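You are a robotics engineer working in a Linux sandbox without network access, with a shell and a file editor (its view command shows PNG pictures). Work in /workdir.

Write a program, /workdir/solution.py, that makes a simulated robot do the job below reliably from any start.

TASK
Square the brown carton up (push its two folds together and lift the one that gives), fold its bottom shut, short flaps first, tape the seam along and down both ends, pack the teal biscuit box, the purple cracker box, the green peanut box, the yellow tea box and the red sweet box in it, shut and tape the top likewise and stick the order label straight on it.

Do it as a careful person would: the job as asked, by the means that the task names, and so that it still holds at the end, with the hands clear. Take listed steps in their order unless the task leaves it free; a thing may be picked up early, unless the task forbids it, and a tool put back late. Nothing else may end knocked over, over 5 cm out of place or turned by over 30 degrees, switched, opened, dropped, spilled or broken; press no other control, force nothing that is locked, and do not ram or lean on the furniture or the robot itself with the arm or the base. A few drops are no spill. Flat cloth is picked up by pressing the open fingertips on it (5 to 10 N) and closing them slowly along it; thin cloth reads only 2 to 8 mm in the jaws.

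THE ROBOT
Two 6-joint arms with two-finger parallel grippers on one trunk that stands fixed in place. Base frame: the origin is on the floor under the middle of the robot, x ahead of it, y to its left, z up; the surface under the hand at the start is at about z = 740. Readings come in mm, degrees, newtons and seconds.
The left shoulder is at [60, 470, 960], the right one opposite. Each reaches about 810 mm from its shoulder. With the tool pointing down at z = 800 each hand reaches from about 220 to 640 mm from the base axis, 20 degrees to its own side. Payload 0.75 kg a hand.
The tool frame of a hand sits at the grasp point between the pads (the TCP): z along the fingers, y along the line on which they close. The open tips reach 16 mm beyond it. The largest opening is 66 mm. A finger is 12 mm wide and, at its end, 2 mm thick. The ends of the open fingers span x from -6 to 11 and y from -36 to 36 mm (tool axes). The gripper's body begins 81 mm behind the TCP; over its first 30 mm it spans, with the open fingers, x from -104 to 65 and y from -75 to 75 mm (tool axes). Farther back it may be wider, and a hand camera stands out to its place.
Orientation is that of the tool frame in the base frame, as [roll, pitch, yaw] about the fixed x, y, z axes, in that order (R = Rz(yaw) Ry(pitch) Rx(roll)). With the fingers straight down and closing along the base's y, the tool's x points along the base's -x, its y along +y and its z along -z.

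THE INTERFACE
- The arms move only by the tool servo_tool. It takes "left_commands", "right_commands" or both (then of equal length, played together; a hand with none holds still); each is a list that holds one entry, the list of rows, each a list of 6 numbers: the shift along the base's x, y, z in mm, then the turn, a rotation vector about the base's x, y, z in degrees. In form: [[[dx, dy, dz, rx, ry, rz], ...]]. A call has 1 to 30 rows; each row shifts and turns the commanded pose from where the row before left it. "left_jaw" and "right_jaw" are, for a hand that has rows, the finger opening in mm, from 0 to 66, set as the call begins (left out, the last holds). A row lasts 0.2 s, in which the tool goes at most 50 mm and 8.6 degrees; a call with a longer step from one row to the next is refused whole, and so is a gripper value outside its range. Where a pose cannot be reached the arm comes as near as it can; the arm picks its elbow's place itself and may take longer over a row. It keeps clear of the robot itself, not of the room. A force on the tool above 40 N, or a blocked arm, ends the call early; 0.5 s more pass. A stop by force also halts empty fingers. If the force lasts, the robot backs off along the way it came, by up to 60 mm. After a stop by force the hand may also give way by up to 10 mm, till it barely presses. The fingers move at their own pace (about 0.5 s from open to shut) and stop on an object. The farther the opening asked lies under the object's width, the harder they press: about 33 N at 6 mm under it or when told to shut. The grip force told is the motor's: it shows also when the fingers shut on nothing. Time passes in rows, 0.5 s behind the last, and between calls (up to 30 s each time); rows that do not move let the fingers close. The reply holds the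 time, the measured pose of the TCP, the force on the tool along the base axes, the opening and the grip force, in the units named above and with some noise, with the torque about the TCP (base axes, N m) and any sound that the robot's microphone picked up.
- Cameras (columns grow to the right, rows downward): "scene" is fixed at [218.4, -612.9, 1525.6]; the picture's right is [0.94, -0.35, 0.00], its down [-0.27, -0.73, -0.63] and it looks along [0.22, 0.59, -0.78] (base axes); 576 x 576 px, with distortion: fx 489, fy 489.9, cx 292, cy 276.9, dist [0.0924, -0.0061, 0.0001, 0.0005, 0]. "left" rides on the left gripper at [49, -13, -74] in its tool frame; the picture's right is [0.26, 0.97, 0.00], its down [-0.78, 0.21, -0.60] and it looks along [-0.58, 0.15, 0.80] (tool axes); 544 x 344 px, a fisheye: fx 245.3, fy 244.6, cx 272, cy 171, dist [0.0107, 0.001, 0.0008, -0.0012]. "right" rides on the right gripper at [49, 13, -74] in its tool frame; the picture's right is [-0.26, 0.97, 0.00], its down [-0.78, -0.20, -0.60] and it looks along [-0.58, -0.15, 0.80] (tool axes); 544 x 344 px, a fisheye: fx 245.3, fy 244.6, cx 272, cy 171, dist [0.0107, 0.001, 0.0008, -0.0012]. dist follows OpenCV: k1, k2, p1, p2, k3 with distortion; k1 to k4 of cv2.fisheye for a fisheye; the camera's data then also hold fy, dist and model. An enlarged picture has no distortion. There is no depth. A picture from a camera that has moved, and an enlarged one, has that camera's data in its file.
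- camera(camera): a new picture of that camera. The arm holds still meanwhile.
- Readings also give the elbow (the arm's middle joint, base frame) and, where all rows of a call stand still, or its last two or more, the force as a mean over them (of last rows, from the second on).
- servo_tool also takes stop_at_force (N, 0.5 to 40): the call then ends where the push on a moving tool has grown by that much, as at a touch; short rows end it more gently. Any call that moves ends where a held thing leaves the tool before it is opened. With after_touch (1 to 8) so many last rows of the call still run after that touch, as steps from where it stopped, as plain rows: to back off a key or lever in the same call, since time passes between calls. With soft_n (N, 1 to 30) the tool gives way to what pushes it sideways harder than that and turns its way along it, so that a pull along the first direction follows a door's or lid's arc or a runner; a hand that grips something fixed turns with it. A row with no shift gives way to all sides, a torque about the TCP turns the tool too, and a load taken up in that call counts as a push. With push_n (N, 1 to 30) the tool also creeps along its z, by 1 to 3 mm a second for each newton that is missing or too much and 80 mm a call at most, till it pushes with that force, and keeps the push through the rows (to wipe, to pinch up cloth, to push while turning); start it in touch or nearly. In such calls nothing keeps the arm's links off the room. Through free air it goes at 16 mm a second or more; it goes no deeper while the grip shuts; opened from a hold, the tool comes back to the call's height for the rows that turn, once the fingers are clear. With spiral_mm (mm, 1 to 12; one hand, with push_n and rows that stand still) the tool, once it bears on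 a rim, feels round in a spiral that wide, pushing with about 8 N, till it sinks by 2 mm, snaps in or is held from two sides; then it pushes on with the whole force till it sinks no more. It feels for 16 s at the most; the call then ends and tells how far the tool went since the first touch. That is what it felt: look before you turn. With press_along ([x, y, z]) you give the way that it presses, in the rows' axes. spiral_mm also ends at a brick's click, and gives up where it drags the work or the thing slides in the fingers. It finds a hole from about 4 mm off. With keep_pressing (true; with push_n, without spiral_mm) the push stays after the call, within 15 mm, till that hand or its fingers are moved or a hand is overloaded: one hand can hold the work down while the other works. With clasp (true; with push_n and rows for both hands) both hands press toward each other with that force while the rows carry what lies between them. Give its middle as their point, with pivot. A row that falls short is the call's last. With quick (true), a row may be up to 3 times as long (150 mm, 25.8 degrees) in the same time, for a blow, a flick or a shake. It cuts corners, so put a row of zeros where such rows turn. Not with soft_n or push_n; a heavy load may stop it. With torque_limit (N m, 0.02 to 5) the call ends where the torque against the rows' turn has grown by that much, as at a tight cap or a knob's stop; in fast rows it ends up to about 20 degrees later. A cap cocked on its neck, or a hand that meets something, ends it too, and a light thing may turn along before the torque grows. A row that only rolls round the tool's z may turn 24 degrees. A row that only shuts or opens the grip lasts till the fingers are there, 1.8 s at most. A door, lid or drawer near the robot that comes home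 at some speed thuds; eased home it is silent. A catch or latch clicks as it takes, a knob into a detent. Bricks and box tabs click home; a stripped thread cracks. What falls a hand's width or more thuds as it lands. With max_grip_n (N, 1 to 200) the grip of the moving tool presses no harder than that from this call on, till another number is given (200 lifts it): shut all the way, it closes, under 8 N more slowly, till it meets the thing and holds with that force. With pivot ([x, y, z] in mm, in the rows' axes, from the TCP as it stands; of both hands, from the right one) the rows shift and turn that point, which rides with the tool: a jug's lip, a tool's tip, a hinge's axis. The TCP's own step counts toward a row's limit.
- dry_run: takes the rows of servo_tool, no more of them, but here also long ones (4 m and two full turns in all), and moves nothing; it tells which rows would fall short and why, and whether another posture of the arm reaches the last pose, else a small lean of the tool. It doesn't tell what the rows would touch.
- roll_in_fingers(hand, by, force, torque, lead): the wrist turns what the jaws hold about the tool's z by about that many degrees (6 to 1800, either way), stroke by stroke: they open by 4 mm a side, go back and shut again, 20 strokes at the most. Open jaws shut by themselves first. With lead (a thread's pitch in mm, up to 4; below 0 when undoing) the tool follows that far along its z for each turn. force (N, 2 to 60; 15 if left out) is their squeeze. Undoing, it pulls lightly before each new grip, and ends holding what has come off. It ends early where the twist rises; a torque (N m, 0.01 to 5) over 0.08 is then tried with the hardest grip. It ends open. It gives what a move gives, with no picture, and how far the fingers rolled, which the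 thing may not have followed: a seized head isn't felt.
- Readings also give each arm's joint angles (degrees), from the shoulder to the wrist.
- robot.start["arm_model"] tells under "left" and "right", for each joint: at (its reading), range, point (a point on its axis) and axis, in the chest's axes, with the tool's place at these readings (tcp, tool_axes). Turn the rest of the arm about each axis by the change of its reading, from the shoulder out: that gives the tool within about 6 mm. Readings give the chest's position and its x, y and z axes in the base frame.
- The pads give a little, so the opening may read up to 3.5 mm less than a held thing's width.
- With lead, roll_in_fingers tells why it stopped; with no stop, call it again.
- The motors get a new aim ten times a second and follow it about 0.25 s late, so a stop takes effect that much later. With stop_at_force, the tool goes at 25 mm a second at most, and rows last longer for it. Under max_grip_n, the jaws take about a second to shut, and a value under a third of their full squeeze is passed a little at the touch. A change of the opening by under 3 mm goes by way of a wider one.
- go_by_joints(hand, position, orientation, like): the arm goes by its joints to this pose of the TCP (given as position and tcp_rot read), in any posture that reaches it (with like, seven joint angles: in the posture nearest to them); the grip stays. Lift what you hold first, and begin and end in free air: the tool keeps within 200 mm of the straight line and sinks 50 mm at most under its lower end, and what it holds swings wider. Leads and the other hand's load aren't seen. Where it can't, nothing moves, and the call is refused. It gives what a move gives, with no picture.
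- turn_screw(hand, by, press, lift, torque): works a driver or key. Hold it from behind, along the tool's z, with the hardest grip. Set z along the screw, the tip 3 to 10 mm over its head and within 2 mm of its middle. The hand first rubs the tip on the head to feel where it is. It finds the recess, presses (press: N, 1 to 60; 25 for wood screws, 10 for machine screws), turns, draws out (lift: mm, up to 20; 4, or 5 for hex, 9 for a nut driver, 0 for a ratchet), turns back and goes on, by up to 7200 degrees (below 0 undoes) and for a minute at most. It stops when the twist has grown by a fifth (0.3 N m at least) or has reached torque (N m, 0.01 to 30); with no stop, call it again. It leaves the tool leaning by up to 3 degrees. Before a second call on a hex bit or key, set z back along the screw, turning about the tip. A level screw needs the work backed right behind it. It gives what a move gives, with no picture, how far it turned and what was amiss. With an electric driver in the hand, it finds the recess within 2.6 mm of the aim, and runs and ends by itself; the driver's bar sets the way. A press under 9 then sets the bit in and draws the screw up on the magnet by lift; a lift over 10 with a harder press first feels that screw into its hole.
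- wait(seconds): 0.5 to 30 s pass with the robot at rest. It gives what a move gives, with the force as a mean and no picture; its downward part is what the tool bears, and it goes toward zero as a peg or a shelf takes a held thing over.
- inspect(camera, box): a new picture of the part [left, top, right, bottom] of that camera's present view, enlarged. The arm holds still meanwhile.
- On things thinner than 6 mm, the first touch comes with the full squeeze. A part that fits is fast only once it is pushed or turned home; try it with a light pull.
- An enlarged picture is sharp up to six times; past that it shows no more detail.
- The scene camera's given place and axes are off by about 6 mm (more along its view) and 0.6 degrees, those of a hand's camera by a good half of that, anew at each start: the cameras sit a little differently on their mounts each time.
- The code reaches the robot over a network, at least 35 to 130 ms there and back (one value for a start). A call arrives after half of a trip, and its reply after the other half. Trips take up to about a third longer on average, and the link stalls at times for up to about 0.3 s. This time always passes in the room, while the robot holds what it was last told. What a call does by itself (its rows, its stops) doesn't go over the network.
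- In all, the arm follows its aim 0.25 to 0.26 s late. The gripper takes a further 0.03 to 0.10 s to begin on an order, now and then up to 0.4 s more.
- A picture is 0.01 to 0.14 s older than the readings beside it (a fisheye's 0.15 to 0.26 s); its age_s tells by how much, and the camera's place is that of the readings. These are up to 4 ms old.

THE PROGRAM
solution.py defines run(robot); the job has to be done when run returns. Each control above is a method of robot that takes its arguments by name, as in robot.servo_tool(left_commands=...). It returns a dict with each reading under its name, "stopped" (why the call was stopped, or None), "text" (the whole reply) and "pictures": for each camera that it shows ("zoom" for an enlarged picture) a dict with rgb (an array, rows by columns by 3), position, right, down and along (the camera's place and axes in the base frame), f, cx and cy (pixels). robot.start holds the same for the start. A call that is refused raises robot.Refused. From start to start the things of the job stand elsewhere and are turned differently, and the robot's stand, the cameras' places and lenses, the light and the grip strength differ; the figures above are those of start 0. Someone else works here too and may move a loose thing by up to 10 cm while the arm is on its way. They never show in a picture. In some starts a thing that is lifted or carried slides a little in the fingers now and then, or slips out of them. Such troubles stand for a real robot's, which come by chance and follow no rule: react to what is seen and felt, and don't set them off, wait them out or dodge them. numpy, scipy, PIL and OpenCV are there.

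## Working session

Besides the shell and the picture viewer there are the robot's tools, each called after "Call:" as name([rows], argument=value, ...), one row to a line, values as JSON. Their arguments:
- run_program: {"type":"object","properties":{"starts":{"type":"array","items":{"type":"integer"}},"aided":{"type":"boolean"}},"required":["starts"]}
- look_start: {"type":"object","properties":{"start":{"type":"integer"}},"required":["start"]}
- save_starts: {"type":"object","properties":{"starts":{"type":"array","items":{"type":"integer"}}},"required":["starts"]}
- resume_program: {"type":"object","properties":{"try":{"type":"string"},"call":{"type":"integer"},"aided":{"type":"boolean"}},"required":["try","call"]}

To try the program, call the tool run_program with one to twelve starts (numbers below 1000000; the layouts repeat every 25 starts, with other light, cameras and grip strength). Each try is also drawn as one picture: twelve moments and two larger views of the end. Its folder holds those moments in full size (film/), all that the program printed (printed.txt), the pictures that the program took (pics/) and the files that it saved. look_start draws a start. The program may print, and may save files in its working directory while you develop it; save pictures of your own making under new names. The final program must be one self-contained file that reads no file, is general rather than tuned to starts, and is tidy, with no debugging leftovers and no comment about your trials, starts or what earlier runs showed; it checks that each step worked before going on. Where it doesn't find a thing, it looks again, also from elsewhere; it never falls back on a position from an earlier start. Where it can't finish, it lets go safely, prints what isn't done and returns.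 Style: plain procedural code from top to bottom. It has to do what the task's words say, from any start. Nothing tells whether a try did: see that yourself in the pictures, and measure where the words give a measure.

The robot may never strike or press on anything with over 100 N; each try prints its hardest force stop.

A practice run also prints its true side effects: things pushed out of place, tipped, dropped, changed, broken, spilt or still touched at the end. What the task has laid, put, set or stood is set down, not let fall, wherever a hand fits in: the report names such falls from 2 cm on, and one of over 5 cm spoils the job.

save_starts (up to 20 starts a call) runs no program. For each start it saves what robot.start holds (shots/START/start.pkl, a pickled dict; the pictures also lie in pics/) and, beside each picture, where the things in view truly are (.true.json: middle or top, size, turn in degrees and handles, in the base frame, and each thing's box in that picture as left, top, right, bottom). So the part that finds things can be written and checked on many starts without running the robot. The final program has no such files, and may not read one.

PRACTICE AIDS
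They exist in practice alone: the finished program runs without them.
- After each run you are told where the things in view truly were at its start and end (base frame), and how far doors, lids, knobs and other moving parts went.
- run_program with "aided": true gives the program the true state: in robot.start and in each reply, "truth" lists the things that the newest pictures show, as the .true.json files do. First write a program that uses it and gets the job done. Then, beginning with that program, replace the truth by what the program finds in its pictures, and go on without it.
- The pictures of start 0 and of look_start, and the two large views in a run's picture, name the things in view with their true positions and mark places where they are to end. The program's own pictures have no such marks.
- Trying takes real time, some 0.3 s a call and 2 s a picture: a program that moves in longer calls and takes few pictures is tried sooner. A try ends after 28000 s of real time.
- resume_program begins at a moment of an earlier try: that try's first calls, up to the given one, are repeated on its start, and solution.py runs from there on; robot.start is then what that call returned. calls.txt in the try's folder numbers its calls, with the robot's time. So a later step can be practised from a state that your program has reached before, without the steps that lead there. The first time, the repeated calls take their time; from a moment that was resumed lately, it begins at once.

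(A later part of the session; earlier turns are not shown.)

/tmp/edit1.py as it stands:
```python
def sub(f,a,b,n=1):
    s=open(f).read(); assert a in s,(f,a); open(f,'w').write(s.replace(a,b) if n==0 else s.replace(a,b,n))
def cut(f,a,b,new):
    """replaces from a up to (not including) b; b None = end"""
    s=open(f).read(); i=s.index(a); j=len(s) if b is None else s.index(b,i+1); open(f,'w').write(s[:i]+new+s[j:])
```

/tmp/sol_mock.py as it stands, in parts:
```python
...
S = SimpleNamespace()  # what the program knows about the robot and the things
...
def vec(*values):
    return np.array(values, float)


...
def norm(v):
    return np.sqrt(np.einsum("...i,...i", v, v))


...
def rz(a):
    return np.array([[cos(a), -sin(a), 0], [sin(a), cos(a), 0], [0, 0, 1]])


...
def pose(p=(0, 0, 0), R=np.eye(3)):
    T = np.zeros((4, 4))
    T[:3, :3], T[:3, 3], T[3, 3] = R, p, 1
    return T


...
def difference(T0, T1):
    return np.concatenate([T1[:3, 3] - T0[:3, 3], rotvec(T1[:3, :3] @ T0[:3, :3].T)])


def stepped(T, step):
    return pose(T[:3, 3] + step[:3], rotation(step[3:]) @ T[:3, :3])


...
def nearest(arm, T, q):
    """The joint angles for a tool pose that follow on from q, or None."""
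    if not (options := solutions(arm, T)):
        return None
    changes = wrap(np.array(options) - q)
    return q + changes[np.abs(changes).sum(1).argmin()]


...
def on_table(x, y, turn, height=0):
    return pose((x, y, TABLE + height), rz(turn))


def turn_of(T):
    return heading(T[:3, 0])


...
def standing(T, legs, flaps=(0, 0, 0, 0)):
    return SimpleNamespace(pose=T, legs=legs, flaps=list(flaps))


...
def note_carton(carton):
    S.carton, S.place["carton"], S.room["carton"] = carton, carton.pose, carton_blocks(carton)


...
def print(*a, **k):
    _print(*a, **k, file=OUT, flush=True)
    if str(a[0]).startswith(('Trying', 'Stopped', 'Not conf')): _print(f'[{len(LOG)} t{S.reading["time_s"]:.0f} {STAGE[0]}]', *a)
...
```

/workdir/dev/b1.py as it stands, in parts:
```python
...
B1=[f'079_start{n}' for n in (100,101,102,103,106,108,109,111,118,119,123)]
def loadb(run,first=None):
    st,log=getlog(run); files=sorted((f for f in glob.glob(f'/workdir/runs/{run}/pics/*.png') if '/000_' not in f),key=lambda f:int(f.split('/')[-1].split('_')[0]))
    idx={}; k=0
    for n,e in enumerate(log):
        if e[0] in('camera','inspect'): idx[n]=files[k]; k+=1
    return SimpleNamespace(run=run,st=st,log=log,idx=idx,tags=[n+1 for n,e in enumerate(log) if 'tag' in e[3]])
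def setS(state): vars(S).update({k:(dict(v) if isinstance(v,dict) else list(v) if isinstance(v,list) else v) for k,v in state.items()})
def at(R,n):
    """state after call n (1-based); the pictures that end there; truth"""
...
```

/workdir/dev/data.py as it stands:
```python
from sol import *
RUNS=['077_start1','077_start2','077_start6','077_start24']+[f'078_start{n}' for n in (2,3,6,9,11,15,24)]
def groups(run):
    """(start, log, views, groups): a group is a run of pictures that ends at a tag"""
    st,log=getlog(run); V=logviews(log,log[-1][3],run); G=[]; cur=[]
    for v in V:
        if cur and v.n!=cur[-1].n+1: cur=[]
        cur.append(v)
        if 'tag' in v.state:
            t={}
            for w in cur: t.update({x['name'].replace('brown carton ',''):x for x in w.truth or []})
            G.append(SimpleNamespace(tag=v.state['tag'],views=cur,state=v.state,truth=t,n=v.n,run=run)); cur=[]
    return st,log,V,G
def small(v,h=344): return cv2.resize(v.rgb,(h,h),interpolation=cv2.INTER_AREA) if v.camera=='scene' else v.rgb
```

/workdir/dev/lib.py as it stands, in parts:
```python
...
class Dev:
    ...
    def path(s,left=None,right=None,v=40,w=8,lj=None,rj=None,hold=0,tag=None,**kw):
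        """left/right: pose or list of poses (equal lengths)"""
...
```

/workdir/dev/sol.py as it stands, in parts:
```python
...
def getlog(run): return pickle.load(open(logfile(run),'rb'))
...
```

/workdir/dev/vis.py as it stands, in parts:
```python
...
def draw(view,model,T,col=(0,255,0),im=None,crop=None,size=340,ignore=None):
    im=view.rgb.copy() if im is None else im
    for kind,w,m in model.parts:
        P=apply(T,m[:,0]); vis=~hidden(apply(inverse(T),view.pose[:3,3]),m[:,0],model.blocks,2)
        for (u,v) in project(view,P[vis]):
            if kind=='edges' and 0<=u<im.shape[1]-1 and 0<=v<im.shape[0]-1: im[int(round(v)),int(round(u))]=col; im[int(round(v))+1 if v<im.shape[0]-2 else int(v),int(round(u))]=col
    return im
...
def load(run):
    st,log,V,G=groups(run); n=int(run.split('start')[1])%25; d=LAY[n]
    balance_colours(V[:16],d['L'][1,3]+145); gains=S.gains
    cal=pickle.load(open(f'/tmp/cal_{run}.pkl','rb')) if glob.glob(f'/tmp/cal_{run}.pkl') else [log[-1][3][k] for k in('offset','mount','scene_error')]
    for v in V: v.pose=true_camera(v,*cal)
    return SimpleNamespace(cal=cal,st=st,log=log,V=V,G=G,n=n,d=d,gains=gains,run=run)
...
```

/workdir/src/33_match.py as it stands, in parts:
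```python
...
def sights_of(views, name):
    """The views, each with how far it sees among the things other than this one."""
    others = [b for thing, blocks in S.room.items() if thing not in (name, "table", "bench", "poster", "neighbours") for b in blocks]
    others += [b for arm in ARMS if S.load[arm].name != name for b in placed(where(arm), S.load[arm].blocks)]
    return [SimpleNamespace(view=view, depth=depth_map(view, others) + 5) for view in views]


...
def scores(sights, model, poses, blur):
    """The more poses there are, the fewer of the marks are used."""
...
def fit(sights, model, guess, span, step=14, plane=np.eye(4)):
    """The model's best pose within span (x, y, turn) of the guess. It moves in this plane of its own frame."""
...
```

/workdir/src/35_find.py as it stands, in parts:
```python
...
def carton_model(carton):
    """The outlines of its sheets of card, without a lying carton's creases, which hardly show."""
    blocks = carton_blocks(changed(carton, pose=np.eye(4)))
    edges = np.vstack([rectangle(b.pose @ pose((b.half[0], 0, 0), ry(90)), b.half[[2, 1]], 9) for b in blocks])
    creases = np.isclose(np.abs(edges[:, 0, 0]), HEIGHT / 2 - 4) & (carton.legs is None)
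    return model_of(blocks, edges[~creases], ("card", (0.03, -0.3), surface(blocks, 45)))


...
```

```bash
cd /workdir; cat dev/stubs.py; cat > /tmp/oor.py <<'E'
import sys; sys.path.insert(0,'/workdir/dev')
from b1 import *
for run in B1:
    st,log=getlog(run)
    for n,e in enumerate(log):
        t=e[2]['text']
        ls=[l for l in t.split('\n') if l.strip() and not l.startswith(('time_s','left_','right_','chest','left joints','right joints','stops so far'))]
        if 'out of reach' in t or e[2].get('stopped'): print(run,n+1,e[0],[l[:260] for l in ls])
E
timeout 300 python3 /tmp/oor.py | cut -c1-520
```

```text
# ======== dev helpers
def felt(arm): return np.array(S.reading[arm + "_contact_force"], float)
def mark(tag):
    if MOCK[0]: return
    show(tag, [a for a in ARMS if not parked(a)], S.carton.pose if 'carton' in vars(S) else np.eye(4))
    if MARK: MARK[0](tag)
MARK = []
def true_carton():
    K = carton_truth()
    if abs(K[2, 0]) < 0.7 or any(abs(v['now'] - 90) > 35 for k, v in TRUTH.items() if k == 'back wall'): return true_tube()
    W = work(K); legs = LEGS if K[2, 0] < 0 else 0; end = 'bottom' if legs else 'top'; c = standing(W, legs)
    for k, v in TRUTH.items():
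        if end + ' flap' in k:
            p = apply(inverse(W), v['pivot']); c.flaps[(LEFT_END if p[0] > 0 else RIGHT_END) if abs(p[0]) > abs(p[1]) else (NEAR if p[1] > 0 else FAR)] = round(v['now'])
    return c
def true_place(name):
    t = next((v for k, v in TRUTH.items() if (k.startswith(name) and k.endswith('box')) or (name in ('gun', 'label') and k.endswith(name))), None)
    return t and pose(t['centre'], rz(t['yaw'] + 90 * (name == 'label')))
def bshow():
    if MOCK[0] or not TRUTH: return
    W = S.carton.pose
    print('   boxes', ' '.join(f"{k.split()[0]} {apply(inverse(W), v['centre']).round().astype(int)} y{wrap(v['yaw'] - turn_of(W) - 90, 180):.0f} t{v['tilt']}" for k, v in TRUTH.items() if k.endswith('box') and norm(apply(inverse(W), v['centre'])[:2]) < 130))
def mock_width(arm):
    p = apply(goal(arm), [(0, 0, 6), FINGERTIP])
    if S.load[arm].name in (*BOXES, 'gun'): return opening(arm)
    for name, blocks in S.room.items():
        if (name in BOXES or name == 'gun') and distances(p, stacked(blocks)).min() < -3: return 22 if name == 'gun' else BOXES[name][1] - 2
    return 0
def why(arm, options, jaw, ignore=(), load=EMPTY, n=6):
    other = ARMS[arm == 'left']; room = {**S.room, other: arm_blocks(other, S.q[other], opening(other))}; out = []
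    for k, o in enumerate(options):
        best = None
        for q in solutions(arm, o.way[0]):
            path = follow(arm, q, o.way)
            if path and (best is None or ease(path) > ease(best)): best = path
        if best is None:
            out.append((-99, f'{k}: no path; reachable ' + ''.join('y' if solutions(arm, T) else 'n' for T in o.way))); continue
        P = np.array(best); c = {name: min(clearance(arm, q, stacked(b), jaw, load) for q in best) for name, b in room.items() if name not in ignore}
        out.append((min(ease(best), 8) + min(8, *c.values()), f"{k}: ease {ease(best):.0f} q {P.min(0).round().astype(int)}..{P.max(0).round().astype(int)} " + ' '.join(f'{a} {b:.0f}' for a, b in c.items() if b < 16)))
    for e, t in sorted(out, key=lambda x: -x[0])[:n]: print('   ', t)
_approach = approach
def approach(arm, options, jaw, what, ignore=(), least=3):
    try: return _approach(arm, options, jaw, what, ignore, least)
    except Trouble as e:
        if 'cannot get at' in str(e): why(arm, options, jaw, ignore, S.load[arm])
        raise
def true_tube():
    walls = {k: v for k, v in TRUTH.items() if k.endswith('wall')}
    k, b = next(iter(walls.items())); ax = vec(*b['axis']); yaw = heading(ax if ax[0] > 0 else -ax)
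    angle = 180 - b['now'] if k == 'back wall' else b['now']
    if 'brown carton' in TRUTH: return lying(on_table(*TRUTH['brown carton']['centre'][:2], TRUTH['brown carton']['yaw'] + 90), angle)
    y = {'back wall': -150 * cos(angle), 'left wall': 110 - 75 * cos(angle) + 1.75 * sin(angle), 'right wall': -110 - 75 * cos(angle) - 1.75 * sin(angle)}[k]
    return lying(on_table(*b['centre'][:2], yaw) @ pose((0, -y, 0)), angle)
def layout_room(n):
    d = pickle.load(open('/workdir/dev/layouts.pkl', 'rb'))[n % 25]
    S.room, S.place, S.sizes, S.packed, S.rivals, S.mislaid, S.home, S.doubts = furniture(), {}, dict(BOXES), [], [], set(), {}, []
    for k, T in d['boxes'].items(): note_place(k, T)
    note_place('label', d['L']); note_place('gun', d['G']); note_neighbours(); note_carton(lying(d['F'], 2))
    S.leftmost = max(S.place[k][1, 3] for k in BOXES) + 10; S.middle = d['L'][1, 3] + 145
    return d
def idle(n):
    S.offset, S.mount, S.trim, S.slack = ({arm: np.zeros(6) for arm in ARMS} for _ in range(4)); S.scene_error = np.zeros(6); S.random = np.random.default_rng(0)
    S.load = dict.fromkeys(ARMS, EMPTY); S.q = {a: PARK.copy() for a in ARMS}; S.parking = dict(S.q); S.reading = {a + '_gripper_width': 66 for a in ARMS}
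    return layout_room(n)
079_start100 111 servo_tool ['stopped in row 6 (right hand): the held thing left the tool; the commanded pose is now the measured one']
079_start101 162 servo_tool ['stopped in row 6 (right hand): the held thing left the tool; the commanded pose is now the measured one']
079_start101 320 servo_tool ['stopped in row 9 (right hand): the force on the tool passed its limit at 42 N (the readings are from after the stop); the commanded pose is now the measured one']
079_start101 347 servo_tool ['stopped in row 9 (right hand): the force on the tool passed its limit at 41 N (the readings are from after the stop); the commanded pose is now the measured one']
079_start101 396 servo_tool ['stopped in row 9 (right hand): the force on the tool passed its limit at 46 N (the readings are from after the stop); the commanded pose is now the measured one']
079_start101 425 servo_tool ['stopped in row 9 (right hand): the force on the tool passed its limit at 46 N (the readings are from after the stop); the commanded pose is now the measured one']
079_start101 452 servo_tool ['stopped in row 8 (right hand): the force on the tool passed its limit at 48 N (the readings are from after the stop); the commanded pose is now the measured one']
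079_start101 478 servo_tool ['stopped in row 8 (right hand): the force on the tool passed its limit at 47 N (the readings are from after the stop); the commanded pose is now the measured one']
079_start101 504 servo_tool ['stopped in row 8 (right hand): the force on the tool passed its limit at 49 N (the readings are from after the stop); the commanded pose is now the measured one']
079_start101 530 servo_tool ['stopped in row 8 (right hand): the force on the tool passed its limit at 49 N (the readings are from after the stop); the commanded pose is now the measured one']
079_start101 555 servo_tool ['stopped in row 8 (right hand): the force on the tool passed its limit at 46 N (the readings are from after the stop); the commanded pose is now the measured one']
079_start101 582 servo_tool ['stopped in row 8 (right hand): the force on the tool passed its limit at 50 N (the readings are from after the stop); the commanded pose is now the measured one']
079_start101 607 servo_tool ['stopped in row 8 (right hand): the force on the tool passed its limit at 52 N (the readings are from after the stop); the commanded pose is now the measured one']
079_start101 633 servo_tool ['stopped in row 8 (right hand): the force on the tool passed its limit at 52 N (the readings are from after the stop); the commanded pose is now the measured one']
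079_start101 660 servo_tool ['stopped in row 8 (right hand): the force on the tool passed its limit at 52 N (the readings are from after the stop); the commanded pose is now the measured one']
079_start102 97 servo_tool ['stopped in row 6 (right hand): the held thing left the tool; the commanded pose is now the measured one']
079_start102 98 servo_tool ['stopped in row 2 (right hand): the held thing left the tool; the commanded pose is now the measured one']
079_start102 113 servo_tool ['stopped in row 6 (right hand): the held thing left the tool; the commanded pose is now the measured one']
079_start108 260 servo_tool ["right hand out of reach, approached as far as the arm can: row 11 (row 11: the arm would meet the robot's body; short by 27.0 mm and 5.0 degrees)"]
079_start108 463 servo_tool ['right hand out of reach, approached as far as the arm can: row 20 (row 20: joint 2 at its end (1 is at the shoulder); short by 4.0 mm and 1.0 degrees)']
079_start111 115 servo_tool ['stopped in row 6 (right hand): the held thing left the tool; the commanded pose is now the measured one']
079_start111 128 servo_tool ['stopped in row 6 (right hand): the held thing left the tool; the commanded pose is now the measured one']
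079_start123 40 servo_tool ['stopped in row 3 (right hand): the force on the tool passed its limit at 45 N (the readings are from after the stop); the commanded pose is now the measured one']
```

```bash
cd /workdir; cat > /tmp/oor.py <<'E'
import sys; sys.path.insert(0,'/workdir/dev')
from b1 import *
st,log=getlog('079_start108')
for n in (260,463):
    for m in range(n-1,n+4):
        name,kw,r,s=log[m-1]; setS(s)
        if name=='servo_tool': print(m,{k:len(v[0]) for k,v in kw.items() if 'commands' in k}, 'cmd',S.command['right'][:3,3].round(),'read',np.round(r['right_position']), r['text'].split('\n')[-1][:50] if 0 else '')
        else: print(m,name)
    print(log[n-1][2]['text'][:1200])
E
timeout 300 python3 /tmp/oor.py | cut -c1-520; grep -rh "out of reach" runs/*/printed.txt | cut -c1-300 | sort | uniq | head -20
```

```text
259 {'left_commands': 17} cmd [ 342. -143.  847.] read [ 339. -145.  836.] 
260 {'right_commands': 23} cmd [ 194. -339. 1038.] read [ 103. -273.  898.] 
261 {'right_commands': 3} cmd [ 106. -269.  905.] read [ 104. -273.  900.] 
262 {'right_commands': 7} cmd [ 109. -279.  968.] read [ 106. -281.  962.] 
263 {'right_commands': 11} cmd [ 195. -338. 1034.] read [ 193. -340. 1029.] 
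time_s: 506.6
left_position: [238.3, 457.4, 1025.8]
left_tcp_rot: [179.7, 18.9, 175.8]
left_contact_force: [2.8, -1.2, 2.1]
left_moment: [0.08, -0.27, 0.0]
left_gripper_width: 60.0
left_grasp_force: 0.0
left_joint angles: [4.5, -48.6, 0.0, 136.3, -0.4, 73.4, 0.4]
left_elbow: [-124.9, 484.0, 1202.9]
right_position: [103.1, -273.4, 897.8]
right_tcp_rot: [136.0, -16.2, 171.0]
right_contact_force: [3.8, 3.4, 0.5]
right_moment: [0.05, 0.06, 0.01]
right_gripper_width: 0.0
right_grasp_force: 25.4
right_joint angles: [41.1, -40.8, 0.0, 170.1, 65.1, 41.4, 8.8]
right_elbow: [-54.1, -569.0, 1225.9]
right hand out of reach, approached as far as the arm can: row 11 (row 11: the arm would meet the robot's body; short by 27.0 mm and 5.0 degrees)
right joints allow a turn about the tool's z of: [0.0, -180.0]
chest position: [0.0, -0.1, 960.0]
chest axes: [[1.0, 0.0, 0.0], [0.0, 1.0, 0.0], [0.0, 0.0, 1.0]]
462 {'left_commands': 8, 'right_commands': 8} cmd [323. -97. 829.] read [ 330. -114.  819.] 
463 {'left_commands': 22, 'right_commands': 22} cmd [488. -51. 823.] read [518. -93. 814.] 
464 {'left_commands': 3} cmd [518. -93. 814.] read [519. -93. 815.] 
465 {'left_commands': 7} cmd [518. -93. 814.] read [495. -68. 814.] 
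466 {'right_commands': 3} cmd [521. -91. 824.] read [498. -70. 816.] 
time_s: 774.6
left_position: [303.9, 32.0, 823.9]
left_tcp_rot: [-179.7, 49.6, 149.7]
left_contact_force: [-10.1, 12.1, 5.0]
left_moment: [-0.02, 0.27, -0.48]
left_gripper_width: 60.0
left_grasp_force: 0.1
left_joint angles: [72.6, 29.0, 0.0, 114.0, 83.0, -30.8, -51.5]
left_elbow: [119.0, 280.8, 1192.9]
right_position: [518.2, -93.0, 814.3]
right_tcp_rot: [-177.9, 68.5, -62.2]
right_contact_force: [-8.1, -10.6, 3.0]
right_moment: [0.01, -0.12, -0.33]
right_gripper_width: 0.0
right_grasp_force: 25.2
right_joint angles: [21.2, 69.9, 0.0, 43.5, -111.5, -85.3, 65.8]
right_elbow: [342.2, -360.1, 1007.0]
right hand out of reach, approached as far as the arm can: row 20 (row 20: joint 2 at its end (1 is at the shoulder); short by 4.0 mm and 1.0 degrees)
left joints allow a turn about the tool's z of: [120.0, -160.0]
right joints allow a turn about the tool's z of: [100.0, -240.0]
chest position: [0.0, -0.1, 960.0]
chest axes: [[1.0, 0.0, 0.0], [0.0, 1.0, 0.0], [0.0, 0.0, 1.0]]
FAILED in fetch_gun call 181 t 324.3 Trouble('the right arm was stopped: out of reach')
FAILED in turn_over call 227 t 515.3 Trouble('the left arm was stopped: out of reach')
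[17] g t=13.6 |R p[ 419.  -141.   986.8] e[ 19.  -21.  -13.2] er[ 1.5  7.1 -9.2] F[ 6.8  6.1 -2.2] w66.0 >>right hand out of reach, approached as far as the arm can: row 14 (row 14: joint 4 at its end (1 is at the shoulder); short by 9.0 mm and 4.0 degrees)
[21] g t=16.6 |R p[ 415.1 -142.1  983.1] e[ 15.1 -22.1 -16.9] er[-46.2 -38.2  20.1] F[ 1.2 -0.2 -7.3] w66.0 >>right hand out of reach, approached as far as the arm can: row 3 (row 3: joint 4 at its end (1 is at the shoulder); short by 2.0 mm and 4.0 degrees)
[260 t507 turn_over] Trying again: the right arm was stopped: out of reach.
[26] th70 t=41.3 |R p[ 436.  -204.1  900.5] e[ 2.5 12.4 -2.3] er[-0.3  0.4 -0.2] F[ 8.7  4.7 -3.1] w39.8 >>right hand out of reach, approached as far as the arm can: row 4 (row 4: joint 6 at its end (1 is at the shoulder); short by 9.0 mm and 1.0 degrees)
[463 t775 slide_carton] Trying again: the arms were stopped: out of reach.
[47] REACH t=74.9 |L p[370.   30.6 920.1] e[  4.2   5.8 -13.2] er[ 2.7  0.2 -2.4] F[10.5  7.4 -4.5] w0.0 |R p[ 473.8 -162.7  934.9] e[-1.6  1.   1.9] er[-1.8  0.2  0.3] F[-10.9  -4.2   1.3] w50.2 >>left hand out of reach, approached as far as the arm can: row 6 (row 6: joint 4, 6 at its end (1 is at
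[48] REACH t=75.8 |L p[367.4  26.7 923.3] e[22.6 28.2  4.8] er[ 2.   0.1 -2.7] F[ 8.8  8.3 -1.7] w0.0 |R p[ 485.3 -162.6  930.8] e[-13.9  -7.5  13. ] er[  8.2 -11.9  -9.7] F[-12.1  -5.9   1.6] w50.2 >>left hand out of reach, approached as far as the arm can: row 2 (row 2: joint 4, 6 at its end (1 is
[49] REACH t=76.6 |L p[365.9  24.6 924.9] e[21.1 26.1 32.4] er[ 1.8 -0.4 -3.1] F[ 9.8 11.2  2.3] w0.0 |R p[ 489.4 -160.3  920.7] e[-9.8 -5.2 28.9] er[ 6.3 -8.8 -7.2] F[-14.9  -7.    0.6] w50.2 >>left hand out of reach, approached as far as the arm can: row 1 (row 1: joint 4, 6 at its end (1 is at th
[50] REACH t=77.5 |R p[ 468.2 -143.7 1012.6] e[-6.8  3.9  3. ] er[ 0.8 -1.3 -0.8] F[-8.  -4.4 -1.7] w2.4 >>right hand out of reach, approached as far as the arm can: row 8 (row 8: the arm is stretched; short by 6.0 mm and 1.0 degrees) >>stops so far: 1, the hardest at 40 N
[51] REACH t=77.6 |L p[361.7  22.2 926.5] e[47.3 -6.7 34. ] er[ 0.9 -1.  -3.7] F[14.5  4.9  3.9] w0.0 |R p[ 497.5 -163.1  911.4] e[-32.1  22.4  19.6] er[ 4.4 -6.5 -5.1] F[-16.6  -6.3   1.2] w50.2 >>left hand out of reach, approached as far as the arm can: row 2 (row 2: joint 4, 6 at its end (1 is at
[52] REACH t=78.4 |L p[351.9  35.9 933.3] e[ 97.5 -93.  -79.2] er[ 0.9 -0.7 -3.6] F[15.8  0.4 -3.2] w0.0 |R p[ 503.9 -187.7  928.9] e[-25.7  97.8 -82.9] er[ 3.4 -5.1 -3.9] F[-13.1  -4.2  -0.5] w50.2 >>left hand out of reach, approached as far as the arm can: row 1 (row 1: joint 4, 6 at its end (1 is
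[57] REACH t=88.4 |R p[ 504.2 -214.8 1047.6] e[-5.3 15.5 -7.6] er[ 1.1 -2.7 14.6] F[-0.1  0.5 -1.9] w2.4 >>right hand out of reach, approached as far as the arm can: row 24 (row 24: joint 5 at its end (1 is at the shoulder); short by 7.0 mm and 7.0 degrees)
[77] REACH t=125.9 |L p[367.2 -78.5 967.9] e[-10.5   4.2   8.4] er[ 1.7  0.7 -0.6] F[ 3.8 -9.8  3.7] w0.0 |R p[ 508.4 -220.3  918.1] e[-3.1 -1.  -9.6] er[-1.7  3.6  0.4] F[10.3  2.3 -2.3] w0.0 >>left hand out of reach, approached as far as the arm can: row 1 (row 1: the arm is stretched; short by 10
[9]  t=12.7 |R p[449.6 -61.4 902.2] e[-0.4 -1.4  2.2] er[ -8.8   9.8 -10. ] F[-11.5  -6.8   1.5] w0.0 >>right hand out of reach, approached as far as the arm can: row 11 (row 11: joint 6 at its end (1 is at the shoulder); short by 2.0 mm and 8.0 degrees)
```

```bash
cd /workdir; cat > /tmp/oor.py <<'E'
import sys; sys.path.insert(0,'/workdir/dev')
from b1 import *
st,log=getlog('079_start108')
print([(j['at'],j['range']) for j in st['arm_model']['right']['joints']] if 'joints' in st['arm_model']['right'] else st['arm_model']['right'])
setS(log[462][3]); print(S.q['right'],S.offset['right'],nearest('right',S.command['right'],S.q['right']))
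E
timeout 300 python3 /tmp/oor.py | cut -c1-1520; sed -n 1,200p tools/mock2.py | head -120
```

```text
{'at': [-37.39, 1.85, 0.0, 92.84, -0.08, 86.94, -37.27], 'range': [[-175.0, 175.0], [-104.0, 70.0], [0.0, 0.0], [2.0, 178.0], [-175.0, 175.0], [-105.0, 126.0], [-175.0, 175.0]], 'point': [[60.0, -470.0, -48.0], [60.0, -470.0, 0.0], [60.0, -470.0, 0.0], [115.0, -512.0, 297.9], [273.4, -633.1, 281.6], [352.5, -693.6, 273.4], [350.1, -691.9, 168.7]], 'axis': [[0.0, 0.0, 1.0], [0.6073, 0.7945, 0.0], [0.0, 0.0, 0.0], [0.6073, 0.7945, 0.0], [0.7918, -0.6052, -0.0817], [0.6072, 0.7946, -0.0014], [-0.0235, 0.0162, -0.9996]], 'slides': [False, False, False, False, False, False, False], 'tcp': [347.9, -690.4, 73.7], 'tool_axes': [[-0.9997, 0.0026, 0.0227], [0.003, 0.9999, 0.0161], [-0.0227, 0.0162, -0.9996]]}
[  21.1   73.4   36.6 -110.6  -88.1   69.4] [-0.8 -0.   0.3  1.4 -0.3  0.6] [  26.4   73.    35.6 -111.7  -88.8   69.1]
"""runs solution.py against a kinematic stand-in"""
import sys,os,copy,pickle;import numpy as np;os.chdir('/tmp')
g={};exec(compile(open(os.environ.get('SOL','/workdir/solution.py')).read(),os.environ.get('SOL','/workdir/solution.py'),'exec'),g);g['MOCK'][0]=True
from types import SimpleNamespace;G=SimpleNamespace(**g);S=G.S
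class Robot:
    Refused=KeyError
    def __init__(s):
        s.start=pickle.load(open(f'/workdir/shots/{sys.argv[1] if len(sys.argv)>1 else 2}/start.pkl','rb'));s.r=s.start;s.t=0;s.n=0;s.pics=dict(s.start['pictures'])
        s.q={a:np.delete(np.array(s.r[a+'_joint angles']),2) for a in G.ARMS};s.cmd={a:G.forward(a,s.q[a]) for a in G.ARMS};s.jaw={a:66 for a in G.ARMS}
    def sync(s,S,log):
        s.r=S.reading;s.cmd=copy.deepcopy(S.command);s.q={a:G.nearest(a,s.cmd[a],S.q[a]) for a in G.ARMS};s.n=len(log);s.jaw={a:s.r[a+'_gripper_width'] for a in G.ARMS}
    def reply(s):
        r={k:v for k,v in s.r.items() if k not in('truth','pictures')};r['stopped']=None;r['text']='';r['time_s']=round(s.t,1);r['pictures']={}
        for a in G.ARMS:
            q=S.q[a]-S.offset[a];T=G.forward(a,q)
            r[a+'_position']=list(T[:3,3]);r[a+'_tcp_rot']=list(G.Rotation.from_matrix(T[:3,:3]).as_euler('xyz',degrees=True));r[a+'_joint angles']=list(np.insert(q,2,0));r[a+'_gripper_width']=s.jaw[a]
        return r
    def servo_tool(s,**k):
        s.n+=1;seq={a:[s.q[a]] for a in G.ARMS}
        for a in G.ARMS:
            s.jaw[a]=k.get(a+'_jaw',s.jaw[a]) if k.get(a+'_jaw')!=0 else g['mock_width'](a);rows=k.get(a+'_commands',[[]])[0];worst=99;q5=99;jump=0
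            for w in rows:
                assert np.linalg.norm(w[:3])<=50 and np.linalg.norm(w[3:])<=8.6
                s.cmd[a]=G.stepped(s.cmd[a],np.array(w));q=G.nearest(a,s.cmd[a],s.q[a])
                if q is None: worst=-99;continue
                jump=max(jump,np.abs(q-s.q[a]).max());s.q[a]=q;worst=min(worst,G.margin(q),72-q[1]);q5=min(q5,abs(q[4]));seq[a].append(q)
            if rows: n=len(rows)
            if worst<2 or jump>20: print(f'!! call {s.n} {a} margin {worst:.0f} q5 {q5:.0f} jump {jump:.0f}',s.q[a],s.cmd[a][:3,3])
        s.t+=.2*n+.6
        if 'check_rows' in g: g['check_rows'](s.n,seq,s.jaw)
        return s.reply()
    def go_by_joints(s,hand,position,orientation,like):
        s.n+=1;s.cmd[hand]=G.pose(position,G.Rotation.from_euler('xyz',orientation,degrees=True).as_matrix());s.q[hand]=G.nearest(hand,s.cmd[hand],np.delete(np.array(like),2));return s.reply()
    def wait(s,seconds): s.n+=1;s.t+=seconds;return s.reply()
    def camera(s,camera,**k): s.n+=1;return {'pictures':{camera:s.pics[camera],'zoom':s.pics[camera]},'stopped':None,'text':''}
    inspect=camera
R=Robot();g['run'](R);print('mock ok, time',round(R.t),'calls',R.n)
```

```bash
cd /workdir; ls -lt dev | head -30; ls -lt /tmp/*.py | head -20; grep -l cset /tmp/*.py dev/*.py
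```

```text
total 600264
-rw-r--r-- 1 agent agent 102430298 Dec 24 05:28 tset.pkl
-rw-r--r-- 1 agent agent 512127805 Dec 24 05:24 cset.pkl
-rw-r--r-- 1 agent agent      1671 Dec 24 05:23 b1.py
-rw-r--r-- 1 agent agent       852 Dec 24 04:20 top.py
-rw-r--r-- 1 agent agent      4402 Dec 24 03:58 stubs.py
-rw-r--r-- 1 agent agent      2572 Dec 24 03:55 vis.py
-rw-r--r-- 1 agent agent      5760 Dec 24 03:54 tail.py
-rw-r--r-- 1 agent agent       772 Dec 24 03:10 data.py
-rw-r--r-- 1 agent agent      1568 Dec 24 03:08 sol.py
-rw-r--r-- 1 agent agent     33444 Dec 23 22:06 layouts.pkl
-rw-r--r-- 1 agent agent      2697 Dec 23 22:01 layout.py
drwxr-xr-x 2 agent agent      4096 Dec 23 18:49 __pycache__
-rw-r--r-- 1 agent agent     16973 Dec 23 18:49 lib.py
-rw-r--r-- 1 agent agent    343 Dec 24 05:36 /tmp/oor.py
-rw-r--r-- 1 agent agent    847 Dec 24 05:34 /tmp/v4.py
-rw-r--r-- 1 agent agent   1074 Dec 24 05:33 /tmp/e.py
-rw-r--r-- 1 agent agent   1297 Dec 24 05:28 /tmp/v3.py
-rw-r--r-- 1 agent agent   1710 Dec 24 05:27 /tmp/ev2.py
-rw-r--r-- 1 agent agent    449 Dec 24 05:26 /tmp/v1.py
-rw-r--r-- 1 agent agent   1287 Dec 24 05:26 /tmp/ev.py
-rw-r--r-- 1 agent agent   2906 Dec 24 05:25 /tmp/feat.py
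-rw-r--r-- 1 agent agent   1752 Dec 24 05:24 /tmp/mkset.py
-rw-r--r-- 1 agent agent    328 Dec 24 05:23 /tmp/v2.py
-rw-r--r-- 1 agent agent 131827 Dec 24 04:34 /tmp/sol_mock.py
-rw-r--r-- 1 agent agent   1518 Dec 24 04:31 /tmp/p1.py
-rw-r--r-- 1 agent agent    599 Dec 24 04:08 /tmp/e8.py
-rw-r--r-- 1 agent agent    725 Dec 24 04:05 /tmp/e7.py
-rw-r--r-- 1 agent agent    925 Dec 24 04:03 /tmp/e6.py
-rw-r--r-- 1 agent agent   1328 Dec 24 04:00 /tmp/e5.py
-rw-r--r-- 1 agent agent   1107 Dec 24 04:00 /tmp/e4.py
-rw-r--r-- 1 agent agent   1539 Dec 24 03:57 /tmp/e3.py
-rw-r--r-- 1 agent agent   1560 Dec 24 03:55 /tmp/e2.py
-rw-r--r-- 1 agent agent    325 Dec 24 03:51 /tmp/edit1.py
/tmp/feat.py
/tmp/mkset.py
/tmp/v1.py
```

```bash
cd /workdir; cat /tmp/mkset.py /tmp/ev2.py dev/sol.py dev/data.py; cp /tmp/edit1.py tools/edit1.py
```

```text
import sys; sys.path.insert(0,'/workdir/dev')
from b1 import *
D=[]
for run in B1:
    R=loadb(run); known={}; cnt=0
    for n in R.tags:
        if R.log[n-1][3]['tag']!='carton' or n<29: continue
        V=at(R,n)
        if not V or len(V)>3: continue
        try: c=true_carton()
        except Exception: continue
        M=S.carton.pose[:3,:3]; bad=np.abs(M.T@M-np.eye(3)).max()>2e-3
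        if c.legs is not None:
            end='bottom' if c.legs else 'top'; have=[False]*4
            for k,v in TRUTH.items():
                if end+' flap' in k:
                    p=apply(inverse(c.pose),v['pivot']); have[(LEFT_END if p[0]>0 else RIGHT_END) if abs(p[0])>abs(p[1]) else (NEAR if p[1]>0 else FAR)]=True
            if not all(have):
                old=known.get(c.legs,[0]*4); c.flaps=[a if h else o for a,h,o in zip(c.flaps,have,old)]
                if c.flaps[NEAR]>85 and not have[FAR]: c.flaps[FAR]=90
            known[c.legs]=c.flaps
        key=(c.legs,tuple(np.round(np.array(c.flaps)/10)) if c.legs is not None else round(c.angle/10),tuple(np.round(c.pose[:2,3]/15)),''.join(v.camera[0] for v in V),tuple(np.round(S.q['right']/20)))
        if any(d['key']==key and d['run']==run for d in D): continue
        D.append(dict(run=run,n=n,key=key,true=c,bad=bad,views=V,state={k:v for k,v in R.log[n-1][3].items() if k!='scene'},before={k:v for k,v in R.log[n-2][3].items() if k in('carton','rivals','room','place')})); cnt+=1
    mine=[d for d in D if d['run']==run]
    if not mine: continue
    off=np.median([(d['state']['carton'].pose-d['true'].pose)[:3,3] for d in mine if not d['bad']],0)
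    for d in mine: d['true'].pose=shifted(d['true'].pose,off)
    print(run,cnt,off)
pickle.dump(D,open('/workdir/dev/cset.pkl','wb'))
import sys; sys.path.insert(0,'/tmp')
from ev import *
import ev
for s in F:
    if s['run'][-3:]=='111' and any(k=='half>52' for k,_ in s['alts']) and s['n'] not in (158,190): s['base'],s['alts']=s['alts'][0][1],[('52>half',s['base'])]
    if s['run'][-3:] in('106','108') and s['alts'] and s['alts'][0][0].startswith('short0 0') and 440<s['n']<600: s['alts']=[(k+'F',a) for k,a in s['alts']]
def brief(name,f):
    M=collections.defaultdict(list)
    for s in F:
        b=sum(f(r) for r in s['base'])
        for k,a in s['alts']: M[k].append(b-sum(f(r) for r in a))
    print(f'{name:14s}',' '.join(f'{np.min(M[k]):4.0f}/{np.median(M[k]):<3.0f}' for k in sorted(M))); return sorted(M)
def var(r,k=2,kf=2,base=.25,drop3=False,dropside=False,h=.025,dd=False):
    g=r['g'][2]; kk=np.where(r['kind']==1,kf,k); a=np.maximum(g[0]-kk*g[1],0); s=a/(a+h)-base
    if drop3: s=s*(r['kind']!=3)
    if dropside: s=s*~((r['kind']==2)&(np.abs(np.abs(r['P'][:,1])-72)<.3))
    return (s*share(r)).sum()*1.4 if dd else s.sum()
print(brief('old',var))
brief('dd',lambda r:var(r,dd=True))
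brief('drop3',lambda r:var(r,drop3=True))
brief('dropboth',lambda r:var(r,drop3=True,dropside=True))
brief('dropboth kf1',lambda r:var(r,kf=1,drop3=True,dropside=True))
brief('db k1.3 b.35',lambda r:var(r,k=1.3,kf=1.3,base=.35,drop3=True,dropside=True))
brief('db k1 b.4',lambda r:var(r,k=1,kf=1,base=.4,drop3=True,dropside=True))
brief('db k1 b.33',lambda r:var(r,k=1,kf=1,base=.33,drop3=True,dropside=True))
brief('d3 k1 b.33',lambda r:var(r,k=1,kf=1,base=.33,drop3=True))
brief('k1 b.33',lambda r:var(r,k=1,kf=1,base=.33))
brief('dd k1 b.33',lambda r:var(r,k=1,kf=1,base=.33,dd=True))
brief('dd kf1',lambda r:var(r,kf=1,dd=True))
"""from sol import * : the program's functions for offline work"""
import glob as _g
for _f in sorted(_g.glob('/workdir/src/*.py'))+['/workdir/dev/tail.py','/workdir/dev/stubs.py']: exec(compile(open(_f).read(),_f,'exec'))
MOCK[0]=True
from PIL import Image
import json,time
def put(ims,cols=1,name='/workdir/view/m.png',scale=1):
    h=max(i.shape[0] for i in ims);w=max(i.shape[1] for i in ims);R=(len(ims)+cols-1)//cols
    M=np.zeros((h*R,w*cols,3),np.uint8)
    for k,i in enumerate(ims):
        if i.ndim==2: i=np.dstack([i]*3)
        M[k//cols*h:k//cols*h+i.shape[0],k%cols*w:k%cols*w+i.shape[1]]=i
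    if scale!=1: M=cv2.resize(M,None,fx=scale,fy=scale,interpolation=cv2.INTER_AREA)
    Image.fromarray(M).save(name)
def getlog(run): return pickle.load(open(logfile(run),'rb'))
def logviews(log,final=None,run=None):
    """views of all pictures in a log; final = state whose calibration to use"""
    V=[];files=sorted((f for f in _g.glob(f'/workdir/runs/{run}/pics/*.png') if '/000_' not in f),key=lambda f:int(f.split('/')[-1].split('_')[0]))
    for n,(name,kw,r,st) in enumerate(log):
        if name in('camera','inspect'):
            vars(S).update(st)
            if final: vars(S).update({k:copy.deepcopy(final[k]) for k in('offset','mount','scene_error')})
            key=kw['camera'] if name=='camera' else 'zoom';pic=dict(r['pictures'][key])
            if 'rgb' not in pic: pic['rgb']=np.array(Image.open(files[len(V)]).convert('RGB'))
            v=as_view(kw['camera'],pic);v.n=n+1;v.truth=r.get('truth');v.state=st;V.append(v)
    return V
from sol import *
RUNS=['077_start1','077_start2','077_start6','077_start24']+[f'078_start{n}' for n in (2,3,6,9,11,15,24)]
def groups(run):
    """(start, log, views, groups): a group is a run of pictures that ends at a tag"""
    st,log=getlog(run); V=logviews(log,log[-1][3],run); G=[]; cur=[]
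    for v in V:
        if cur and v.n!=cur[-1].n+1: cur=[]
        cur.append(v)
        if 'tag' in v.state:
            t={}
            for w in cur: t.update({x['name'].replace('brown carton ',''):x for x in w.truth or []})
            G.append(SimpleNamespace(tag=v.state['tag'],views=cur,state=v.state,truth=t,n=v.n,run=run)); cur=[]
    return st,log,V,G
def small(v,h=344): return cv2.resize(v.rgb,(h,h),interpolation=cv2.INTER_AREA) if v.camera=='scene' else v.rgb
```

```bash
cd /workdir; cat > /tmp/nf.py <<'E'
import sys; sys.path.insert(0,'/workdir/dev')
from b1 import *
D=pickle.load(open('/workdir/dev/cset.pkl','rb')); rg=np.random.default_rng(0); print(len(D))
for d in D[int(sys.argv[1])::2]:
    if d['true'].legs is None: continue
    setS(d['state']); c=d['true']; note_carton(c); si=sights_of(d['views'],'carton'); m=carton_model(c)
    def f(g,span):
        r=fit(si,m,fit(si,m,g,span).pose,(10,10,2),5); e=difference(c.pose,r.pose); return r.score,norm(e[:2])+2*abs(e[5])
    g=stepped(c.pose,vec(*rg.normal(0,7,2),0,0,0,rg.normal(0,2)))
    a,b=f(g,(14,14,6)),f(g,(112,112,30))
    g=stepped(c.pose,vec(*(rz(rg.uniform(0,360))[:2,0]*rg.uniform(45,90)),0,0,0,rg.normal(0,3))); e=f(g,(14,14,6))
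    if max(a[1],b[1])>12 or e[1]>12 and e[0]>.6*a[0]: print(d['run'][-3:],d['n'],d['key'][3],c.legs,c.flaps,'near %.0f e%.0f far %.0f e%.0f displaced %.0f e%.0f'%(*a,*b,*e),flush=True)
    for v in d['views']: v.maps={}
E
export OMP_NUM_THREADS=1; (timeout 280 python3 /tmp/nf.py 0 > /tmp/nf0 &  timeout 280 python3 /tmp/nf.py 1 > /tmp/nf1; wait); cat /tmp/nf0 /tmp/nf1
```

```text
263
106 444 s 0 [0, 0, 0, 1] near 68 e4 far 68 e4 displaced 50 e85
106 564 slr 0 [0, 0, 0, 1] near 66 e31 far 74 e68 displaced -3 e54
108 460 slr 0 [0, 0, 0, 1] near 128 e8 far 128 e8 displaced 93 e74
108 511 slr 0 [0, 0, 0, 91] near 39 e2 far 64 e40 displaced 66 e40
263
106 520 slr 0 [0, 0, 0, 1] near 66 e19 far 80 e123 displaced 19 e100
108 436 sr 0 [0, 0, 0, 1] near 94 e4 far 94 e4 displaced 65 e18
```

```bash
cd /workdir; cat dev/vis.py | head -40; grep -nE '^(==|  <|Trying|Stopped|   ->)|STOP' runs/079_start106/marks.txt | awk -F'[<>]' '1' | sed -n '/<4[3-9][0-9]>/,/<58[0-9]>/p' | cut -c1-200 | head -60
```

```text
from data import *
LAY=pickle.load(open('/workdir/dev/layouts.pkl','rb'))
def draw(view,model,T,col=(0,255,0),im=None,crop=None,size=340,ignore=None):
    im=view.rgb.copy() if im is None else im
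    for kind,w,m in model.parts:
        P=apply(T,m[:,0]); vis=~hidden(apply(inverse(T),view.pose[:3,3]),m[:,0],model.blocks,2)
        for (u,v) in project(view,P[vis]):
            if kind=='edges' and 0<=u<im.shape[1]-1 and 0<=v<im.shape[0]-1: im[int(round(v)),int(round(u))]=col; im[int(round(v))+1 if v<im.shape[0]-2 else int(v),int(round(u))]=col
    return im
def around(view,im,point,mm,size=300):
    c=project(view,point); h=max(12,mm/2*view.focal[0]/norm(point-view.pose[:3,3]))
    M=np.array([[size/2/h,0,size/2-c[0]*size/2/h],[0,size/2/h,size/2-c[1]*size/2/h]])
    return cv2.warpAffine(im,M,(size,size),flags=cv2.INTER_CUBIC),M
def overlay(view,models,point,mm,size=300,text=''):
    im,M=around(view,view.rgb,point,mm,size)
    for model,T,col in models:
        m=model.parts[0][2]; vis=~hidden(apply(inverse(T),view.pose[:3,3]),m[:,0],model.blocks,2)
        for u,v in project(view,apply(T,m[vis,0]))@M[:,:2].T+M[:,2]:
            if abs(u)<2000 and abs(v)<2000: cv2.circle(im,(int(round(u)),int(round(v))),1,col,-1)
    cv2.putText(im,text,(3,12),0,.42,(255,255,0),1)
    return im
def load(run):
    st,log,V,G=groups(run); n=int(run.split('start')[1])%25; d=LAY[n]
    balance_colours(V[:16],d['L'][1,3]+145); gains=S.gains
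    cal=pickle.load(open(f'/tmp/cal_{run}.pkl','rb')) if glob.glob(f'/tmp/cal_{run}.pkl') else [log[-1][3][k] for k in('offset','mount','scene_error')]
    for v in V: v.pose=true_camera(v,*cal)
    return SimpleNamespace(cal=cal,st=st,log=log,V=V,G=G,n=n,d=d,gains=gains,run=run)
def enter(R,g):
    vars(S).update({k:(dict(v) if isinstance(v,dict) else v) for k,v in g.state.items()}); S.gains=R.gains
    if 'boxes' in g.state: old_state(g.state)
    S.offset,S.mount,S.scene_error=R.cal; TRUTH.clear(); TRUTH.update(g.truth)

OFF={1:(-1,-7),2:(5,-4),3:(3,-2),6:(-2,4),9:(6,-1),11:(6,-3),15:(-9,3),24:(10,2)}
def err(R,T,F,period=360):
    e=difference(T,F); return f"{e[0]-OFF[R.n][0]:3.0f},{e[1]-OFF[R.n][1]:3.0f},{wrap(e[5],period):4.1f}"

def old_state(st):
    S.place={**st['boxes'],'gun':st['gun'],'label':st['label']}; S.rivals=[]; S.mislaid=set(); S.room['label']=S.room.pop('feeder')
    note_carton(st['carton'] if 'carton' in st else lying(st['tube'].pose,st['tube'].angle))
    S.load={a:SimpleNamespace(**{'name':None if not l.blocks else 'gun' if l.weight>4 else 'x',**vars(l)}) for a,l in st['load'].items()}
208:  <434> carton slr ok [123, 123] 0.50/0.8 0.87/0.6 [ 413. -131.] h140 legs 0 [0, 0, 0, 0] moved -0,-0,0 err -4,1,-0.6 TRUE h141 legs 0 [0, 0, 0, 0] 0.7s
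211:  <444> carton s ok [63, 64] 0.50/0.4 0.95/0.4 [423. -51.] h93 legs 0 [0, 0, 0, 0] moved 8,-1,3 err 3,2,0.9 TRUE h92 legs 0 [0, 0, 0, 0] 0.5s
212:== pull_nearer ['green'] call 444 t 822 cpu 197
213:  <448> green sr ok [84, 62] 0.68/0.8 0.71/0.6 0.04/0.6 [624. -53.] h-57 moved -2,-0,-2 err -3,-0,-2.5 0.5s
216:  <455> green s ok [94, 76] 0.80/0.6 0.70/0.6 0.02/0.6 [610. -94.] h-54 moved 3,1,3 err -1,1,0.5 0.4s
217:   -> pulled to [609.9 -94.3] -54
218:== pull_nearer ['green'] call 455 t 836 cpu 199
219:  <459> green sr ok [117, 66] 0.71/0.9 0.77/0.8 0.01/0.8 [608. -95.] h-57 moved -1,-1,-3 err -3,-0,-2.5 0.6s
222:  <467> green sr ok [130, 64] 0.78/0.9 0.77/0.8 0.01/0.8 [ 595. -140.] h-55 moved 3,-2,2 err -1,1,0.5 0.6s
223:   -> pulled to [ 594.6 -139.6] -55
224:== pull_nearer ['green'] call 467 t 849 cpu 201
225:  <471> green sr ok [127, 76] 0.78/0.9 0.77/0.8 0.01/0.8 [ 595. -140.] h-55 moved 0,0,0 err -1,1,0.5 0.5s
228:  <482> green sr ok [97, 50] 0.76/0.7 0.72/0.6 0.00/0.6 [ 547. -207.] h-56 moved 0,-3,-1 err -3,2,0.5 0.6s
229:   -> pulled to [ 547.1 -207.1] -56
230:== pick_box ['right', 'green'] call 482 t 864 cpu 202
231:  <486> green sr ok [101, 78] 0.67/0.8 0.72/0.7 0.01/0.7 [ 547. -207.] h-56 moved -0,0,0 err -3,2,0.5 0.7s
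234:  <497> carton sr ok [53, 54] 0.46/0.4 0.93/0.5 [424. -51.] h93 legs 0 [0, 0, 0, 0] moved 1,0,1 err 4,2,1.7 TRUE h92 legs 0 [0, 0, 0, 1] 0.6s
239:  <507> carton sr ok [60, 62] 0.48/0.5 0.91/0.5 [419. -53.] h90 legs 0 [0, 0, 0, 0] moved -6,-2,-3 err -2,-0,-1.3 TRUE h92 legs 0 [0, 0, 0, 1] 0.6s
240:  <509> carton s ok [64, 66] 0.52/0.4 0.95/0.4 [419. -52.] h90 legs 0 [0, 0, 0, 0] moved 0,0,0 err -1,0,-1.3 TRUE h92 legs 0 [0, 0, 0, 0] 0.5s
241:== best_place [] call 509 t 900 cpu 205
242:   -> [415. -50.] 148
243:== slide_carton [] call 509 t 900 cpu 212
244:  <520> carton slr ok [64, 80] 0.48/0.6 0.77/0.5 [398.  43.] h97 legs 0 [0, 0, 0, 0] moved -21,95,7 err -23,96,5.7 TRUE h91 legs 0 [0, 0, 0, 0] 0.7s
245:Trying again: the carton is not where it was.
246:== recover [] call 520 t 920 cpu 213
247:  <531> carton s ok [55, 68] 0.52/0.4 0.95/0.4 [419. -53.] h90 legs 0 [0, 0, 0, 0] moved 21,-95,-7 err -1,-0,-1.3 TRUE h92 legs 0 [0, 0, 0, 0] 0.5s
248:== best_place [] call 531 t 939 cpu 214
249:   -> [415. -50.] 148
250:== slide_carton [] call 531 t 939 cpu 220
251:  <542> carton slr ok [64, 69] 0.45/0.6 0.89/0.5 [398.  -5.] h99 legs 0 [0, 0, 0, 0] moved -20,48,8 err -22,48,7.4 TRUE h91 legs 0 [0, 0, 0, 0] 0.7s
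252:Trying again: the carton is not where it was.
253:== recover [] call 542 t 959 cpu 221
254:  <553> carton s ok [62, 67] 0.52/0.4 0.95/0.4 [419. -53.] h90 legs 0 [0, 0, 0, 0] moved 21,-48,-8 err -1,-0,-1.3 TRUE h92 legs 0 [0, 0, 0, 0] 0.4s
255:== best_place [] call 553 t 977 cpu 221
256:   -> [415. -50.] 148
257:== slide_carton [] call 553 t 977 cpu 228
258:  <564> carton slr ok [64, 74] 0.41/0.8 0.87/0.6 [398.  -5.] h99 legs 0 [0, 0, 0, 0] moved -21,48,9 err -23,48,7.8 TRUE h91 legs 0 [0, 0, 0, 1] 0.8s
259:Trying again: the carton is not where it was.
260:== recover [] call 564 t 997 cpu 229
261:  <575> carton s ok [58, 66] 0.51/0.4 0.96/0.4 [424. -51.] h93 legs 0 [0, 0, 0, 0] moved 26,-46,-6 err 4,2,1.6 TRUE h92 legs 0 [0, 0, 0, 0] 0.5s
262:== best_place [] call 575 t 1014 cpu 230
263:   -> [415. -50.] 148
264:== slide_carton [] call 575 t 1014 cpu 236
265:  <586> carton slr ok [53, 60] 0.44/0.5 0.92/0.5 [420. -53.] h91 legs 0 [0, 0, 0, 0] moved -4,-2,-3 err -1,-0,-0.5 TRUE h91 legs 0 [0, 0, 0, 0] 0.7s
```

```bash
cd /workdir; cat > /tmp/v5.py <<'E'
import sys; sys.path.insert(0,'/workdir/dev')
from vis import *
from b1 import *
ims=[]
for run,n in (('079_start106',564),('079_start108',511)):
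    R=loadb(run); V=at(R,n); c=R.log[n-8][3]['carton']; c=standing(on_table(*c.pose[:2,3],turn_of(c.pose)),0); note_carton(c); m=carton_model(c); si=sights_of(V,'carton')
    r=fit(si,m,c.pose,(112,112,30))
    for v,s in zip(V,si):
        print(run,v.camera,[round(float(scores([s],m,T[None],2)[0])) for T in (c.pose,r.pose)])
        im=draw(v,m,r.pose,(255,0,0),draw(v,m,c.pose))
        ims.append(cv2.resize(im,(544,544)) if v.camera=='scene' else im)
put(ims,3)
E
timeout 100 python3 /tmp/v5.py
```

```text
079_start106 scene [36, -13]
079_start106 left [8, -6]
079_start106 right [-10, 88]
079_start108 scene [-8, -3]
079_start108 left [-10, -16]
079_start108 right [-13, 86]
```

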